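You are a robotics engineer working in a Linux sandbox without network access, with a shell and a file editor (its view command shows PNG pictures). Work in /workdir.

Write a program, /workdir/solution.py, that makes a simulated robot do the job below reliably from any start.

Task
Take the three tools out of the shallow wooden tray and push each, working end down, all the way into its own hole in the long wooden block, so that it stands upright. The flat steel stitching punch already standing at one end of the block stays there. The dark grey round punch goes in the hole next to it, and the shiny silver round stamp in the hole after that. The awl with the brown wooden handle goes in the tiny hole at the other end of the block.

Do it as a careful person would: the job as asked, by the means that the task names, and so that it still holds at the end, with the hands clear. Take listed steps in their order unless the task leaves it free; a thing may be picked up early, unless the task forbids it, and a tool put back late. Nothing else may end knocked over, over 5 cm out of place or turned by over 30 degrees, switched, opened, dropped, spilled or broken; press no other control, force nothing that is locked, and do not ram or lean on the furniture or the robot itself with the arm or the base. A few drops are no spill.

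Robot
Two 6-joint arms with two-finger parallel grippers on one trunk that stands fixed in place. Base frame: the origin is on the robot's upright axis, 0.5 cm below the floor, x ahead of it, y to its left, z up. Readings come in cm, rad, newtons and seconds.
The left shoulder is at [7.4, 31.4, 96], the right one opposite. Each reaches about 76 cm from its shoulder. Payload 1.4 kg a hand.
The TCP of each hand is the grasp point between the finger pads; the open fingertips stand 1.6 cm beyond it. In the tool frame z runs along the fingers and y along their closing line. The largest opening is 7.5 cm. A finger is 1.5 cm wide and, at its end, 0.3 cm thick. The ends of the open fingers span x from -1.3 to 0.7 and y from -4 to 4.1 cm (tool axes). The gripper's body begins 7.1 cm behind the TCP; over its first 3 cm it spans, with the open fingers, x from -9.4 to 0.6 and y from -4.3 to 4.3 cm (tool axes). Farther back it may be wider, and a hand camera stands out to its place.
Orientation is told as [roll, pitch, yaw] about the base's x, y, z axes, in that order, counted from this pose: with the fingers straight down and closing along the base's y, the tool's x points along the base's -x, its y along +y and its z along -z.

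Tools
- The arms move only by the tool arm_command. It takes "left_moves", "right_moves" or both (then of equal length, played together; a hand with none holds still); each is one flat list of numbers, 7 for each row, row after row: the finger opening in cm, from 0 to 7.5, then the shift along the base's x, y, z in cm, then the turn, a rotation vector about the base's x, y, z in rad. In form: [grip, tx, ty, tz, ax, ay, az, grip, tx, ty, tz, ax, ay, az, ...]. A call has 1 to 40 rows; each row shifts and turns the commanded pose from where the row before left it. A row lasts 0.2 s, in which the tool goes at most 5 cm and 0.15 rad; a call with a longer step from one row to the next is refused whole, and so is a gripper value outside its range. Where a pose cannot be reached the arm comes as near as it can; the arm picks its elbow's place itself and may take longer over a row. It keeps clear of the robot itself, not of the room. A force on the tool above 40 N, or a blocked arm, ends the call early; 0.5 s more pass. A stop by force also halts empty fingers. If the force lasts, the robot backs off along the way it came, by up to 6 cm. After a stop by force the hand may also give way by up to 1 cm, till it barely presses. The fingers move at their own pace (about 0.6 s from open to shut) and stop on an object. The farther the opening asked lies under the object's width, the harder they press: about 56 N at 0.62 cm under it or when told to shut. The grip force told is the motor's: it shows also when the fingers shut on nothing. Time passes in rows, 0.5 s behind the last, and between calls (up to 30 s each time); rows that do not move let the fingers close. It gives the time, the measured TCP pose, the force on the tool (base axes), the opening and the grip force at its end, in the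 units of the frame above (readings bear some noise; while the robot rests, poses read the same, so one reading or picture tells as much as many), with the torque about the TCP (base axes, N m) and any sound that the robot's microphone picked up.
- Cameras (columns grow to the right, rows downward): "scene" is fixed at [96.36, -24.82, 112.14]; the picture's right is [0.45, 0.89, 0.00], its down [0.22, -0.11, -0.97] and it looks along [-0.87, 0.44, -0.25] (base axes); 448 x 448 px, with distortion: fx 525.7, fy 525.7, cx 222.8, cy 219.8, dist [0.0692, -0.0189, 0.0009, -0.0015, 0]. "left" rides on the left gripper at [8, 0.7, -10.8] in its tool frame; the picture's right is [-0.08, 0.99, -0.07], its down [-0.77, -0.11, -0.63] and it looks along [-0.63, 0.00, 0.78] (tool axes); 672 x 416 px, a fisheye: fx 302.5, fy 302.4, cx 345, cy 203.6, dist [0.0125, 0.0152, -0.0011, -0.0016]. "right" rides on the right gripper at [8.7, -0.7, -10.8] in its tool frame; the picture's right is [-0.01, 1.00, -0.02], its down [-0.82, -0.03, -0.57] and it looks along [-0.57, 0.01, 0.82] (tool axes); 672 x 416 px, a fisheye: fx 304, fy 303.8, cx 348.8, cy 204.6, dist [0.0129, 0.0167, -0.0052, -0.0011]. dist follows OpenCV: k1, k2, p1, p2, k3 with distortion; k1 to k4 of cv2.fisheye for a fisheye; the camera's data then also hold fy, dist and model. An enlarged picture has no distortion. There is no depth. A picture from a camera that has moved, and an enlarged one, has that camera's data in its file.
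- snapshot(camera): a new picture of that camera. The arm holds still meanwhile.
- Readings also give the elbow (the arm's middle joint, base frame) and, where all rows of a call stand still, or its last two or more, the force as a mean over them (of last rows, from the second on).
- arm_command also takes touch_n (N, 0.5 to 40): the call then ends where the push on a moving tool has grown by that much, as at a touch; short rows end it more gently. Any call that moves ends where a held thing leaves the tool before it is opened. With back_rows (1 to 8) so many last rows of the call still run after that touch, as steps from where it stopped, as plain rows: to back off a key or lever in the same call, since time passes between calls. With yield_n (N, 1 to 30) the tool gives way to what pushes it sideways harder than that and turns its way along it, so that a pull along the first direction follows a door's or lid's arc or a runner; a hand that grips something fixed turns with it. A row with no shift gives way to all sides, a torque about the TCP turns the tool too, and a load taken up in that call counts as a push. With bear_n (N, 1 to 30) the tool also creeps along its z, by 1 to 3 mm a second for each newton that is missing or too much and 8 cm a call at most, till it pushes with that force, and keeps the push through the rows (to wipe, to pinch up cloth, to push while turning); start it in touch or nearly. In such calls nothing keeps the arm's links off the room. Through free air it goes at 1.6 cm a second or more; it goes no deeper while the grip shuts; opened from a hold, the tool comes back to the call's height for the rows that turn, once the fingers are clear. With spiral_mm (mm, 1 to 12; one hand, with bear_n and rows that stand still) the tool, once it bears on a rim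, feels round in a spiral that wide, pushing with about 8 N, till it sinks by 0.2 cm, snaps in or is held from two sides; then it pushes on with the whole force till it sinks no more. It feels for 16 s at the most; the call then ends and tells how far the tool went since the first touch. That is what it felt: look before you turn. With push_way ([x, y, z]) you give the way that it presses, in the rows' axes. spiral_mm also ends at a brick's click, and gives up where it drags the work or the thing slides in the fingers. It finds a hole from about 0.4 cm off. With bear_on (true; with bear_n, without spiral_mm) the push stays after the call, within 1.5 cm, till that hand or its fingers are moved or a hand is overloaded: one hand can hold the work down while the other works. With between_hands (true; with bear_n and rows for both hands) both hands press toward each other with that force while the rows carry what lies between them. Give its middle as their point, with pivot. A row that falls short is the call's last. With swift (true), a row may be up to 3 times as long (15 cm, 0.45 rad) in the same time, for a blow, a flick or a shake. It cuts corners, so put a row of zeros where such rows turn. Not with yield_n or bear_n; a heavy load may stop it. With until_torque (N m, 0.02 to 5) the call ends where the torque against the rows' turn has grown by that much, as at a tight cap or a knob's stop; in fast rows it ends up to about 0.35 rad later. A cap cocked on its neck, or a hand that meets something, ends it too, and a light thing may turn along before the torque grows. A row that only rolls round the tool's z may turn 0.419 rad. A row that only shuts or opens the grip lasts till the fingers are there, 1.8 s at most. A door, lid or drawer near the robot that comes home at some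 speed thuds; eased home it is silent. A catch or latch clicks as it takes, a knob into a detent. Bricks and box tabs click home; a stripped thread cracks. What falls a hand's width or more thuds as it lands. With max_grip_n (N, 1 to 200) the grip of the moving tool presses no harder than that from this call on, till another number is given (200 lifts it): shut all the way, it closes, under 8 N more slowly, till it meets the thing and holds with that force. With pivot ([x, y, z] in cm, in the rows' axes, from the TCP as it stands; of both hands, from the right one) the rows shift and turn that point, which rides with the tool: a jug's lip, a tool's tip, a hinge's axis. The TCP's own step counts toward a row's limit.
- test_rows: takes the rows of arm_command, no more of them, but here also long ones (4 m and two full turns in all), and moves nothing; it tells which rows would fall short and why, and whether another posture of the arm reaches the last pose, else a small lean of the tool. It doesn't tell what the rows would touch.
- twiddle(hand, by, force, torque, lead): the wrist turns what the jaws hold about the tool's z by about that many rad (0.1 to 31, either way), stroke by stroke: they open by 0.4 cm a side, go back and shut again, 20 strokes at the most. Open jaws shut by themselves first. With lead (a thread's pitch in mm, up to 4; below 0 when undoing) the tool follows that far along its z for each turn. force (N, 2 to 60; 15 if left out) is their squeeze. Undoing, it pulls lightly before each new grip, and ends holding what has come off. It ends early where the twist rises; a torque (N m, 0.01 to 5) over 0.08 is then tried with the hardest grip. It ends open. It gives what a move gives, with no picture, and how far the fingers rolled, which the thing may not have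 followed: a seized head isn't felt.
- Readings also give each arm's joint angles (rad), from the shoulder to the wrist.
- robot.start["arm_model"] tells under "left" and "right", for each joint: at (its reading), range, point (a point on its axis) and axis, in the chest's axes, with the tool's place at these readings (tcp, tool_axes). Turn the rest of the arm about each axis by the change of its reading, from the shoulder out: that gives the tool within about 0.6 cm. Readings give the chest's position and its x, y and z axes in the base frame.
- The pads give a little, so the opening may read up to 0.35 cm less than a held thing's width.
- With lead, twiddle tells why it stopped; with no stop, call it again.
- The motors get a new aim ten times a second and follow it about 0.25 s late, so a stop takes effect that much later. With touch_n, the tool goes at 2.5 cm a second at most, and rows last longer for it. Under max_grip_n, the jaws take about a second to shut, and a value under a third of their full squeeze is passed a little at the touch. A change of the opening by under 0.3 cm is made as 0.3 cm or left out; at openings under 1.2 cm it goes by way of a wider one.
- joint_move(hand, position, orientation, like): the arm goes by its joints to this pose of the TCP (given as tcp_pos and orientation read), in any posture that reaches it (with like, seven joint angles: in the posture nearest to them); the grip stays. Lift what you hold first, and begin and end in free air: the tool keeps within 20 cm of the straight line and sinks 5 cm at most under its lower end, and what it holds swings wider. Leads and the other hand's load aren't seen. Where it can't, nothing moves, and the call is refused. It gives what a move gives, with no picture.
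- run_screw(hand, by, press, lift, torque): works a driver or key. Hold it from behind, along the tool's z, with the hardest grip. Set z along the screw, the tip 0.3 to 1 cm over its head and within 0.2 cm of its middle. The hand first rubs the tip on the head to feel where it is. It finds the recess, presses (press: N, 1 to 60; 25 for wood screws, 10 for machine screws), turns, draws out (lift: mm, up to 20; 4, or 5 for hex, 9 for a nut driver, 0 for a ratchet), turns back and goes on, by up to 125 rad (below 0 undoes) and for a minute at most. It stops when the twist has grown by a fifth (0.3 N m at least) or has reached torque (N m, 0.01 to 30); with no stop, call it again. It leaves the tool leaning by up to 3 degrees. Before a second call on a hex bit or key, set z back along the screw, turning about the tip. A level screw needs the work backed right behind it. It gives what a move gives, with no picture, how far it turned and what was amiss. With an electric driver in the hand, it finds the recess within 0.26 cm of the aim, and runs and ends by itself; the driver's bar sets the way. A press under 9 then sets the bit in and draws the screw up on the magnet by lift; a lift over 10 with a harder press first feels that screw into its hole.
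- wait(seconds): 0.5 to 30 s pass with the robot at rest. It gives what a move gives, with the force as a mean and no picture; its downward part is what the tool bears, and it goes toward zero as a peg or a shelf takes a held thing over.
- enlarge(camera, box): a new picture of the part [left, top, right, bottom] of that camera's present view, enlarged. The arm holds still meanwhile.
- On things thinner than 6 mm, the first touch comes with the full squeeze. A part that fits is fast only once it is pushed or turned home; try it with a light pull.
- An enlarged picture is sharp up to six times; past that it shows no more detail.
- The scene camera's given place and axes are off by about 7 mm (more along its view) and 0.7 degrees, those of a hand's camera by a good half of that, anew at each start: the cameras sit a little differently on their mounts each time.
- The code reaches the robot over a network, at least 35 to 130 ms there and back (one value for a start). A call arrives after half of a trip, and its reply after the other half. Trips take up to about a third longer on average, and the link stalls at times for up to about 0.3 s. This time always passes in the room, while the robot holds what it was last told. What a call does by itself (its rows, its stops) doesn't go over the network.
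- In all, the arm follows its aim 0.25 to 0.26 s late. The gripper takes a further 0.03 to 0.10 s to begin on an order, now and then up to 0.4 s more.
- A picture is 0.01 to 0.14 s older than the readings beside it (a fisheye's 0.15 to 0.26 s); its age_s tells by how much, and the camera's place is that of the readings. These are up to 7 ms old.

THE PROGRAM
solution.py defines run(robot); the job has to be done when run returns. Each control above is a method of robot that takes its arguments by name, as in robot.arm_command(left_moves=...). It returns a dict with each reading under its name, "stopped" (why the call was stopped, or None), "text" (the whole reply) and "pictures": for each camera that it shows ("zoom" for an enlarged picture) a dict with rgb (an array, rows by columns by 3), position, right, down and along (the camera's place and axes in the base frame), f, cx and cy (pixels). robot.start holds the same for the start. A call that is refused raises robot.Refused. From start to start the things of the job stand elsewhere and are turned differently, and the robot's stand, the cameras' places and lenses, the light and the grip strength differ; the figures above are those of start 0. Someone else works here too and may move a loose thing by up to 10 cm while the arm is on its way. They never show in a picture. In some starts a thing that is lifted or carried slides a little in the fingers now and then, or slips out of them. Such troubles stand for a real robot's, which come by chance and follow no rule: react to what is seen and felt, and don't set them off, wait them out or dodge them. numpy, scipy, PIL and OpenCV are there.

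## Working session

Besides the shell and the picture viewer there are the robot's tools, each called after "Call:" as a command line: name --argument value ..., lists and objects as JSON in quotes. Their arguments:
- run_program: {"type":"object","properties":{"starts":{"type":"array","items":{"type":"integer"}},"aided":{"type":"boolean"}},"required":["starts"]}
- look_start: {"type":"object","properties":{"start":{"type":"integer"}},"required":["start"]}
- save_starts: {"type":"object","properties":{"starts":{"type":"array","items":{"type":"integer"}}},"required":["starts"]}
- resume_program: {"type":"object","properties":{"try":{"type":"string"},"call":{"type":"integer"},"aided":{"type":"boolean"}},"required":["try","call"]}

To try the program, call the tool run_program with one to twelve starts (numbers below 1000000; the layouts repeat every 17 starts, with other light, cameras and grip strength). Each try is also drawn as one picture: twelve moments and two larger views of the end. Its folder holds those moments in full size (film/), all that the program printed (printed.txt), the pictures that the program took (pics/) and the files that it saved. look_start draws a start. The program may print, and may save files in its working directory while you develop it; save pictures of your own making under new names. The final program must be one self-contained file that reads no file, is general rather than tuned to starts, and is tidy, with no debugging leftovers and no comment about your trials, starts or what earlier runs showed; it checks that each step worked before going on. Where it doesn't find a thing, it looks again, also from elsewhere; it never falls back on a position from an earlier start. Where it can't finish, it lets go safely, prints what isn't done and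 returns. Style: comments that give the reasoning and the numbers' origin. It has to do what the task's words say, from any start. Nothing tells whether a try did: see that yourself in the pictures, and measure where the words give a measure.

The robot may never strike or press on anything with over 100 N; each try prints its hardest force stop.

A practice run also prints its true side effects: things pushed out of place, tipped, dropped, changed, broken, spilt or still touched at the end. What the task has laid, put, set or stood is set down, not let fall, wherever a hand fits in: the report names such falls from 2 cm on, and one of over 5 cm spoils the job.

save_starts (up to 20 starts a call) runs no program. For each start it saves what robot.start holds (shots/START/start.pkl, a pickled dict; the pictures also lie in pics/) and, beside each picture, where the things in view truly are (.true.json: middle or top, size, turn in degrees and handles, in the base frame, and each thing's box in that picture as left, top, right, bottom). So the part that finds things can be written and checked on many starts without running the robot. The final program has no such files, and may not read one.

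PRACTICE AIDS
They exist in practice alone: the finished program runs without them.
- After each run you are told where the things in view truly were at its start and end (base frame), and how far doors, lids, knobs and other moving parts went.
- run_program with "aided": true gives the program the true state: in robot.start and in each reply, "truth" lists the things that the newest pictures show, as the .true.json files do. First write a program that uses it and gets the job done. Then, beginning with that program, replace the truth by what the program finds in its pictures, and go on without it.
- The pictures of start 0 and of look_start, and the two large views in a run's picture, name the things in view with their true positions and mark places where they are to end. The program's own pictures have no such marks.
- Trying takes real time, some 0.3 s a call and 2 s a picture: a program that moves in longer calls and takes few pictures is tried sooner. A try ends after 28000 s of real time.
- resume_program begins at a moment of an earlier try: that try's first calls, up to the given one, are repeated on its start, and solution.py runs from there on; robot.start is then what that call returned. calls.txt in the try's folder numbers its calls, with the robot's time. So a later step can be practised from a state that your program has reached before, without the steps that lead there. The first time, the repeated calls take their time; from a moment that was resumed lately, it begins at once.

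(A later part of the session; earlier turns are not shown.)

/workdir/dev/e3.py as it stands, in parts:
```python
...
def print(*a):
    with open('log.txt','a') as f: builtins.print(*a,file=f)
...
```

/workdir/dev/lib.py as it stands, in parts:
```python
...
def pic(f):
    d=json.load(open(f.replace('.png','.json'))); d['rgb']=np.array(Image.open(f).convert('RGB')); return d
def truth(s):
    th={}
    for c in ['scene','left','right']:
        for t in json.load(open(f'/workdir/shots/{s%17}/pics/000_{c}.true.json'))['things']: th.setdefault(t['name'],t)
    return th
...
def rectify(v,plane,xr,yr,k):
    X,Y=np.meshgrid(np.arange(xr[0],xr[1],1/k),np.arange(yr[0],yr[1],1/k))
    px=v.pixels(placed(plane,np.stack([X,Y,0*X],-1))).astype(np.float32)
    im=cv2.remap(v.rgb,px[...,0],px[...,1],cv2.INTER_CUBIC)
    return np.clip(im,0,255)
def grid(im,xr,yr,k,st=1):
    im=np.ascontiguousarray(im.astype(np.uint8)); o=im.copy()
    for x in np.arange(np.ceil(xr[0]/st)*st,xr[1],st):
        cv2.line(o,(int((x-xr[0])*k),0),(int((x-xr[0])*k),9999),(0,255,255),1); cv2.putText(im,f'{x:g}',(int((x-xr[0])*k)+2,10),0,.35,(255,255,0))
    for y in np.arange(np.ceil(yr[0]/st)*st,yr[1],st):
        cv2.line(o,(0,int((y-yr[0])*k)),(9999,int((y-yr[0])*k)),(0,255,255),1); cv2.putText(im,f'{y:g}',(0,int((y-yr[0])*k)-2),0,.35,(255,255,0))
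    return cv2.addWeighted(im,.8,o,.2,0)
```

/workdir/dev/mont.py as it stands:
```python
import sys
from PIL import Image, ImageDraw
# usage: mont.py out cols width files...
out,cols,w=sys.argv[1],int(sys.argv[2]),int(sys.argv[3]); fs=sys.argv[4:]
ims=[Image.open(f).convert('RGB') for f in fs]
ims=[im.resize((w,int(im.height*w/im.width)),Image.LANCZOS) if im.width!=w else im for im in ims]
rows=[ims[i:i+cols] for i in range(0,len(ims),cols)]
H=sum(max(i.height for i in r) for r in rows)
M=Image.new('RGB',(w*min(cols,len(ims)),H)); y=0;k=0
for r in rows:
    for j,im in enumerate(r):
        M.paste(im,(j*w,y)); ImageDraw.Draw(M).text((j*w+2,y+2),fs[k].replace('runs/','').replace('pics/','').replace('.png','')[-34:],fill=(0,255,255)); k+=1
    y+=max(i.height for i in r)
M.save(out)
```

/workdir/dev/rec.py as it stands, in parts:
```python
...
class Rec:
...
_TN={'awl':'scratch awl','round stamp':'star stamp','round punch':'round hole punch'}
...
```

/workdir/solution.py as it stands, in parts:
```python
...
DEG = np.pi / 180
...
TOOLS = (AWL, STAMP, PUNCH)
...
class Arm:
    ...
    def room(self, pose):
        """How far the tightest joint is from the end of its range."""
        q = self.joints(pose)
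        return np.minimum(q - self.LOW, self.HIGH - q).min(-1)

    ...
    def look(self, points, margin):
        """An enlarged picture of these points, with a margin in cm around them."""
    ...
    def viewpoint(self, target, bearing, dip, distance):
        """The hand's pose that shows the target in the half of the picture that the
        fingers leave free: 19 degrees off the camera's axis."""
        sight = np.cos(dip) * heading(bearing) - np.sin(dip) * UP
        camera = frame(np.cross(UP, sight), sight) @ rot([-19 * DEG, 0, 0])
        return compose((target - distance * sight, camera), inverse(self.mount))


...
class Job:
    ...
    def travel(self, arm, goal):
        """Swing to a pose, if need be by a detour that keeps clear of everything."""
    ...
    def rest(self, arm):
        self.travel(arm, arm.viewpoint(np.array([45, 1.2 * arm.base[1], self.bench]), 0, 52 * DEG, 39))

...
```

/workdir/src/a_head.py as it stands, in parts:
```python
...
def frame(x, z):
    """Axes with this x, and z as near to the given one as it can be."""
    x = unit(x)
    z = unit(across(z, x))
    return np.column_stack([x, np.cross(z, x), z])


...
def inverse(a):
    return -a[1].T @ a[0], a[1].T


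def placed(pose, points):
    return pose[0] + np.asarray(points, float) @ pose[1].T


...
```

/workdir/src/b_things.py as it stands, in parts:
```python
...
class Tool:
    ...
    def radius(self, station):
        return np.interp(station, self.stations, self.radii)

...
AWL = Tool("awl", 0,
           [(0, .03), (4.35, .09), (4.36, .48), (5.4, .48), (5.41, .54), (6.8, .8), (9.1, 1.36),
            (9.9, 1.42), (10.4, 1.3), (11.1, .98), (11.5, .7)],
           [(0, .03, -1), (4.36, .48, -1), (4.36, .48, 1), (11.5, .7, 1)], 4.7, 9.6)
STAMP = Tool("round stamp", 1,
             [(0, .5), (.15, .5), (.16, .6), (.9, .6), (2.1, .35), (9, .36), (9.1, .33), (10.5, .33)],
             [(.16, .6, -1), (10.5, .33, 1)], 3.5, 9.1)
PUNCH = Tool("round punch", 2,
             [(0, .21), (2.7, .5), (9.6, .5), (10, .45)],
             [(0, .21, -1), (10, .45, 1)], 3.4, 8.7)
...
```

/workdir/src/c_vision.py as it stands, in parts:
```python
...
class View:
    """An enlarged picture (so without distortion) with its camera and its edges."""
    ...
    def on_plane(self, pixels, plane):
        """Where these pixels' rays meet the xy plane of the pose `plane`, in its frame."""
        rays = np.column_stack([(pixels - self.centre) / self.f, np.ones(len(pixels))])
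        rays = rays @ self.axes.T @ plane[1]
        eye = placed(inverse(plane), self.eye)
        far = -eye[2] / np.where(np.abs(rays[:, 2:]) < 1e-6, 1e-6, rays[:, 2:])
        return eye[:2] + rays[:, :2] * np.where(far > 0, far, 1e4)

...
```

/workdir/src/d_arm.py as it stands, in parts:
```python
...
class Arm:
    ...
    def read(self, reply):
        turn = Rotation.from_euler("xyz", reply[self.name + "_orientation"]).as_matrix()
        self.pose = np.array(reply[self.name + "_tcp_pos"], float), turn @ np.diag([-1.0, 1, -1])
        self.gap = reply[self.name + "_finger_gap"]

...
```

View /workdir/dev/m.png

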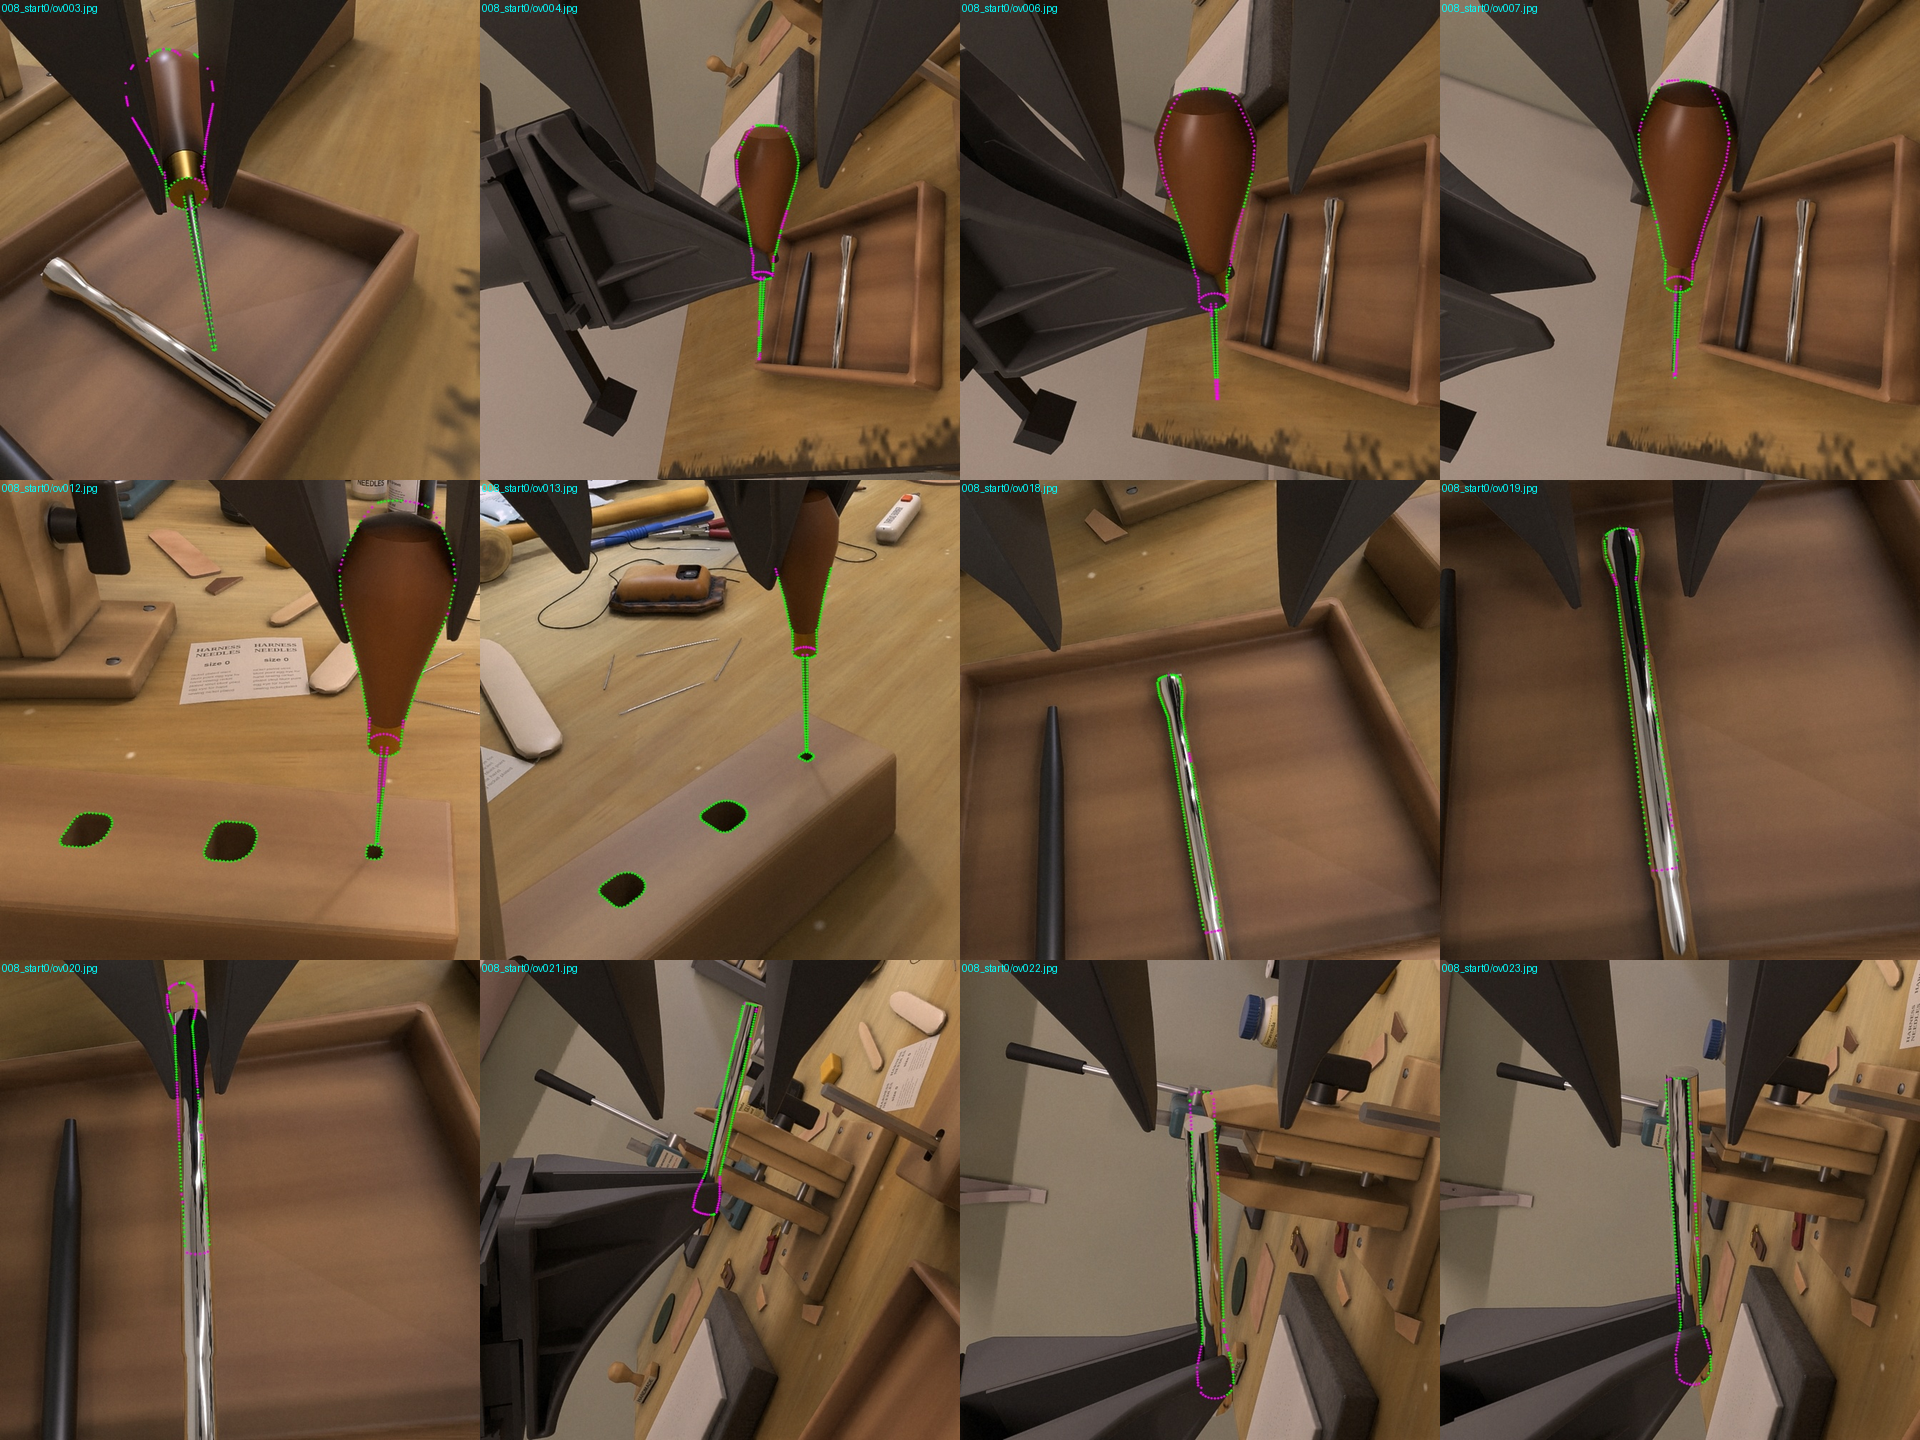

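```bash
cd /workdir && cat > dev/e5.py <<'EOF'

def run(robot):
    robot=Rec(robot); J=Job(robot); L=J.left
    for a in J.arms: J.rest(a)
    for tool in TOOLS:
        c=np.array(robot.truth[_TN[tool.name]]['centre'])
        P=[L.viewpoint(c,b*DEG,d*DEG,26) for d in (89,85,80) for b in range(-120,121,10)]
        P=[p for p in P if L.room(p)>0.1]
        J.travel(L,P[0]); L.look(c,7.5)
EOF
cat src/[a-y]_*.py dev/rec.py dev/e5.py > solution.py
```

```text
(no output)
```

Call:
run_program --starts '[0,1]' --aided true

```text
start 0: the program ran to its end; ended at 17 s after 8 calls; force stops 0; side effects: none; picture: runs/009_start0/film.png
truly, at the start (base frame, cm): round hole punch middle [40.2, 27.8, 81.5], turned -96.0 degrees; round hole punch hole top [46.7, 1.3, 81.3], turned -91.0 degrees; star stamp middle [39.7, 22.1, 81.5], turned -96.0 degrees; star stamp hole top [46.6, -3.5, 81.3], turned -91.0 degrees; scratch awl middle [39.9, 19.5, 82.2], turned 128.0 degrees; awl hole top [46.5, -8.3, 81.3], turned -91.0 degrees; stitching punch middle [46.8, 6.1, 86.8], turned -99.0 degrees; tool block middle [46.6, -1.1, 82.5], turned -91.0 degrees; finished work tray middle [40.5, 22.8, 81.7], turned -96.0 degrees; clamp screw middle [62.7, 8.4, 89.0], turned to 0.0 degrees (shut 0.0, open 720.0); opened needle packet middle [62.6, 0.6, 80.6], its own corners [[58.5, 3.2, 80.5], [60.3, -3.7, 80.5], [66.7, -2.1, 80.5], [64.9, 4.9, 80.5]], 100% lying open; clamp jaw middle [61.8, 16.1, 89.1], slid to 0.0 (shut 0.0, open 0.8); bone folder middle [67.4, -6.6, 80.8], turned -18.0 degrees
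truly, at the end (base frame, cm): round hole punch middle [40.2, 27.8, 81.5], turned -96.0 degrees; round hole punch hole top [46.7, 1.3, 81.3], turned -91.0 degrees; star stamp middle [39.7, 22.1, 81.5], turned -96.0 degrees; star stamp hole top [46.6, -3.5, 81.3], turned -91.0 degrees; scratch awl middle [39.9, 19.5, 82.2], turned 128.0 degrees; awl hole top [46.5, -8.3, 81.3], turned -91.0 degrees; stitching punch middle [46.8, 6.1, 86.8], turned -99.0 degrees; finished work tray middle [40.5, 22.8, 81.7], turned -96.0 degrees; clamp jaw middle [61.8, 16.1, 89.1], slid to 0.0 (shut 0.0, open 0.8); tool block middle [46.6, -1.1, 82.5], turned -91.0 degrees; clamp screw middle [62.7, 8.4, 89.0], turned to 0.0 degrees (shut 0.0, open 720.0); punching pad middle [64.7, 44.1, 83.6], turned -86.0 degrees; granite slab middle [64.7, 44.1, 81.9], turned -83.0 degrees; opened needle packet middle [62.6, 0.6, 80.6], its own corners [[58.5, 3.2, 80.5], [60.3, -3.7, 80.5], [66.7, -2.1, 80.5], [64.9, 4.9, 80.5]], 100% lying open; thread burner middle [65.4, -45.8, 81.3], turned -72.0 degrees; waxed thread middle [68.3, -34.3, 80.7]
truly, parts that move: clamp screw turns from 0 (shut) to 720 (open) degrees: 0 at the start, 0 to 0 on the way, 0 at the end; clamp jaw slides from 0 (shut) to 8 (open) mm: 0 at the start, 0 to 0 on the way, 0 at the end

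start 1: the program ran to its end; ended at 16 s after 8 calls; force stops 0; side effects: none; picture: runs/009_start1/film.png
truly, at the start (base frame, cm): round hole punch middle [43.2, 27.2, 80.4], turned -96.0 degrees; round hole punch hole top [47.8, -5.3, 80.0], turned -94.0 degrees; star stamp middle [42.5, 20.8, 80.4], turned -96.0 degrees; star stamp hole top [47.5, -10.1, 80.0], turned -94.0 degrees; scratch awl middle [43.5, 16.5, 81.1], turned 6.0 degrees; awl hole top [47.1, -14.8, 80.0], turned -94.0 degrees; stitching punch middle [48.2, -0.5, 85.5], turned -98.0 degrees; tool block middle [47.7, -7.7, 81.2], turned -94.0 degrees; spare harness needle middle [56.0, -11.8, 79.3], turned -111.0 degrees; broken needle point middle [57.1, -4.4, 79.3], turned -88.0 degrees; finished work tray middle [43.5, 20.6, 80.6], turned -96.0 degrees; spare harness needle middle [60.7, -15.8, 79.3], turned -116.0 degrees; clamp screw middle [63.8, 9.1, 87.8], turned to 0.0 degrees (shut 0.0, open 720.0); opened needle packet middle [63.2, 1.4, 79.3], its own corners [[59.2, 4.3, 79.3], [60.6, -2.8, 79.3], [67.1, -1.6, 79.3], [65.7, 5.5, 79.3]], 100% lying open; clamp jaw middle [63.4, 16.9, 87.9], slid to 0.0 (shut 0.0, open 0.8); bone folder middle [67.5, -6.1, 79.6], turned -21.0 degrees
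truly, at the end (base frame, cm): round hole punch middle [43.2, 27.2, 80.4], turned -96.0 degrees; round hole punch hole top [47.8, -5.3, 80.0], turned -94.0 degrees; star stamp middle [42.5, 20.8, 80.4], turned -96.0 degrees; star stamp hole top [47.5, -10.1, 80.0], turned -94.0 degrees; scratch awl middle [43.5, 16.5, 81.1], turned 6.0 degrees; awl hole top [47.1, -14.8, 80.0], turned -94.0 degrees; stitching punch middle [48.2, -0.5, 85.5], turned -98.0 degrees; finished work tray middle [43.5, 20.6, 80.6], turned -96.0 degrees; clamp jaw middle [63.4, 16.9, 87.9], slid to 0.0 (shut 0.0, open 0.8); clamp screw middle [63.8, 9.1, 87.8], turned to 0.0 degrees (shut 0.0, open 720.0); leather offcut middle [70.2, 28.3, 79.4], turned -17.0 degrees; punching pad middle [65.8, 45.1, 82.7], turned -87.0 degrees; granite slab middle [65.8, 45.1, 80.8], turned -84.0 degrees; leather offcut middle [70.0, 10.1, 79.4], turned -110.0 degrees; opened needle packet middle [63.2, 1.4, 79.3], its own corners [[59.2, 4.3, 79.3], [60.6, -2.8, 79.3], [67.1, -1.6, 79.3], [65.7, 5.5, 79.3]], 100% lying open; leather key loop middle [73.4, 22.7, 79.6], turned -39.0 degrees
truly, parts that move: clamp screw turns from 0 (shut) to 720 (open) degrees: 0 at the start, 0 to 0 on the way, 0 at the end; clamp jaw slides from 0 (shut) to 8 (open) mm: 0 at the start, 0 to 0 on the way, 0 at the end; thread burner button slides from 0 (shut) to 2 (open) mm: -0 at the start, -0 to -0 on the way, -0 at the end
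```

```bash
cd /workdir && python dev/mont.py dev/m.png 3 672 runs/009_start*/pics/*zoom.png
```

```text
(no output)
```

View /workdir/dev/m.png

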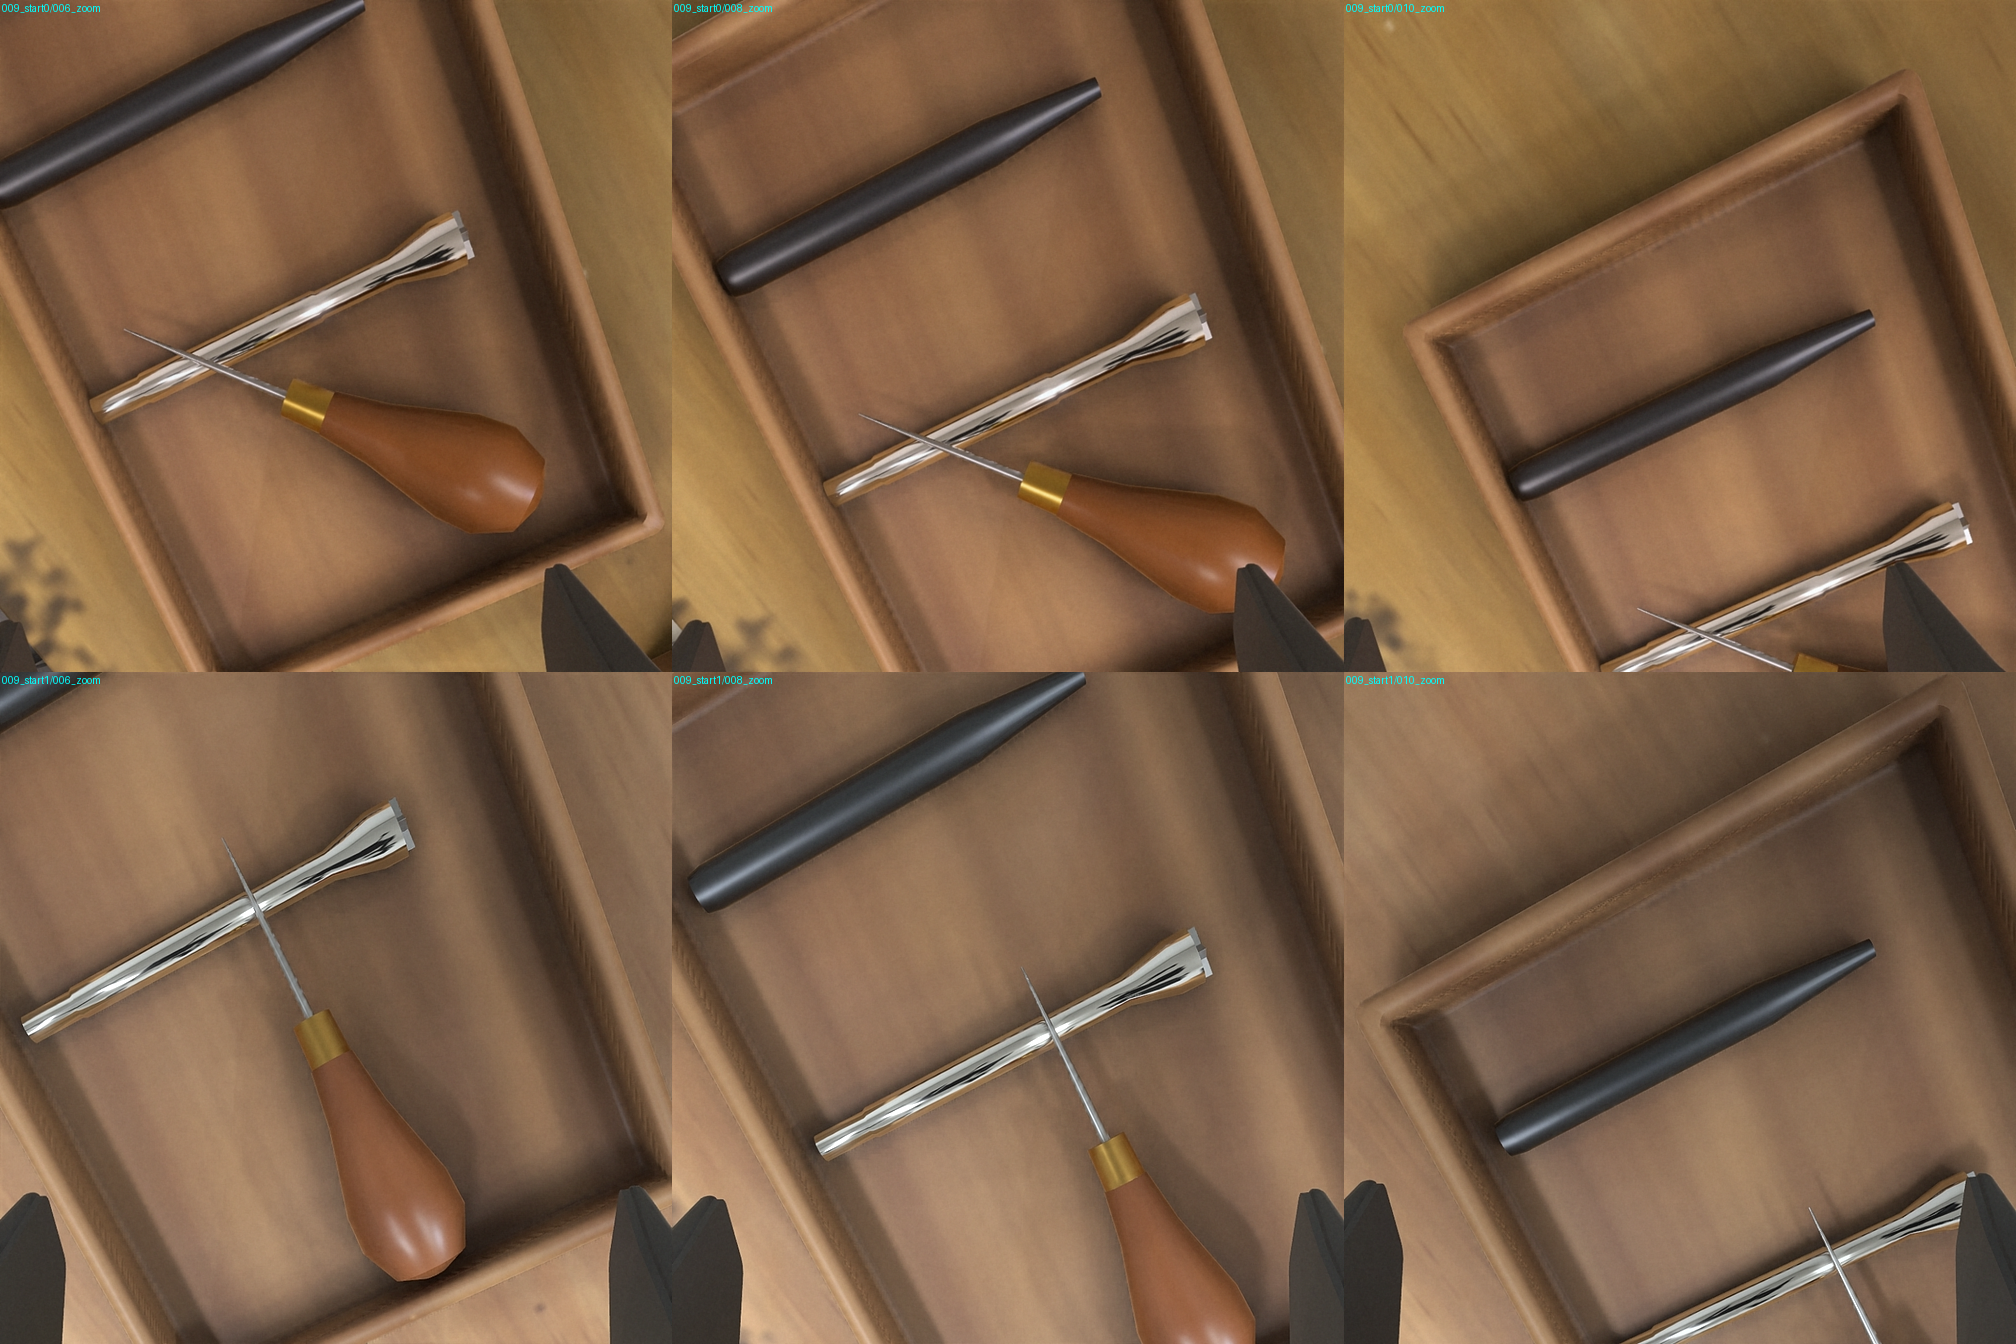

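```bash
cd /workdir && cat > dev/t7.py <<'EOF'
exec(open('/workdir/dev/lib.py').read())
ims=[]
for f,tool,a,b,sl,w in [('1/pics/006',STAMP,(406,150),(29,359),-0.02,.8),('0/pics/008',STAMP,(533,315),(157,493),-0.02,.8),('1/pics/010',PUNCH,(529,275),(159,469),0,.7),('1/pics/006',AWL,(222,166),(422,604),0.05,1.6),('0/pics/006',AWL,(123,330),(539,487),0.07,1.6)]:
    v=View(pic(f'runs/009_start{f}_zoom.png'))
    A=np.r_[v.on_plane(np.array([a],float),(np.array([0,0,81.]),np.eye(3)))[0],81]; zb=81+sl*tool.length
    B=np.r_[v.on_plane(np.array([b],float),(np.array([0,0,zb]),np.eye(3)))[0],zb]
    k=tool.length/np.linalg.norm(A-B); A,B=v.eye+k*(A-v.eye),v.eye+k*(B-v.eye)
    pl=(A,frame(B-A,v.eye-A)); print(k,placed(inverse(pl),v.eye))
    xr,yr,K=(-0.3,11.9),(-w,w),160
    im=grid(255*(rectify(v,pl,xr,yr,K)/255)**.8,xr,yr,K,0.5)
    E=v.on_plane(v.edges,pl)
    for e,wt in zip(E,v.weights):
        if xr[0]<e[0]<xr[1] and abs(e[1])<w and wt>0.5: cv2.circle(im,(int((e[0]-xr[0])*K),int((e[1]-yr[0])*K)),1,(0,255,0),-1)
    ims.append(im)
    o=[]
    for s in np.arange(0.25,tool.length,0.5):
        m=(abs(E[:,0]-s)<0.06)&(v.weights>0.55)&(abs(E[:,1])<tool.radius(s)+(0.1 if tool is not AWL or s<5.5 else 0.2))
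        if m.any(): o.append(f'{s}:{np.ptp(E[m,1])/2:.3f}')
    print(' '.join(o))
Image.fromarray(np.vstack(ims)).save('dev/m.png')
EOF
python dev/t7.py
```

```text
0.9994276860133913 [ 2.99  0.   26.25]
0.25:0.618 0.75:0.647 1.25:0.547 1.75:0.426 2.25:0.348 2.75:0.349 3.25:0.374 3.75:0.349 4.25:0.395 4.75:0.400 5.25:0.401 5.75:0.399 6.25:0.397 6.75:0.425 7.25:0.428 7.75:0.395 8.25:0.396 8.75:0.394 9.25:0.384 9.75:0.350 10.25:0.348
0.9798883354157805 [ 4.06  0.   26.17]
0.25:0.654 0.75:0.645 1.25:0.552 1.75:0.430 2.25:0.350 2.75:0.351 3.25:0.352 3.75:0.352 4.25:0.398 4.75:0.404 5.25:0.404 5.75:0.404 6.25:0.405 6.75:0.410 7.25:0.400 7.75:0.407 8.25:0.402 8.75:0.398 9.25:0.405 9.75:0.351 10.25:0.348
0.9903276286804308 [ 4.99  0.   25.17]
0.25:0.275 0.75:0.289 1.25:0.337 1.75:0.387 2.25:0.490 2.75:0.492 3.25:0.495 3.75:0.499 4.25:0.495 4.75:0.496 5.25:0.496 5.75:0.493 6.25:0.496 6.75:0.496 7.25:0.495 7.75:0.514 8.25:0.515 8.75:0.517 9.25:0.516 9.75:0.537
0.9928040197041017 [ 6.35  0.   25.5 ]
0.25:0.031 0.75:0.037 1.25:0.138 1.75:0.147 2.25:0.071 2.75:0.078 3.25:0.043 3.75:0.047 4.25:0.052 4.75:0.471 5.25:0.438 5.75:0.595 6.25:0.673 6.75:0.764 7.25:0.897 7.75:0.989 8.25:1.021 8.75:1.115 9.25:0.326 9.75:0.646 10.25:1.289 10.75:1.133 11.25:0.874
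0.9898508217965672 [ 7.25 -0.   26.55]
0.25:0.032 0.75:0.035 1.25:0.068 1.75:0.143 2.25:0.118 2.75:0.135 3.25:0.090 3.75:0.096 4.25:0.099 4.75:0.429 5.25:0.443 5.75:0.600 6.25:0.681 6.75:0.759 7.25:0.867 7.75:1.004 8.25:1.115 8.75:1.248 9.25:0.186 9.75:1.037 10.25:0.773 10.75:0.758 11.25:0.617
```

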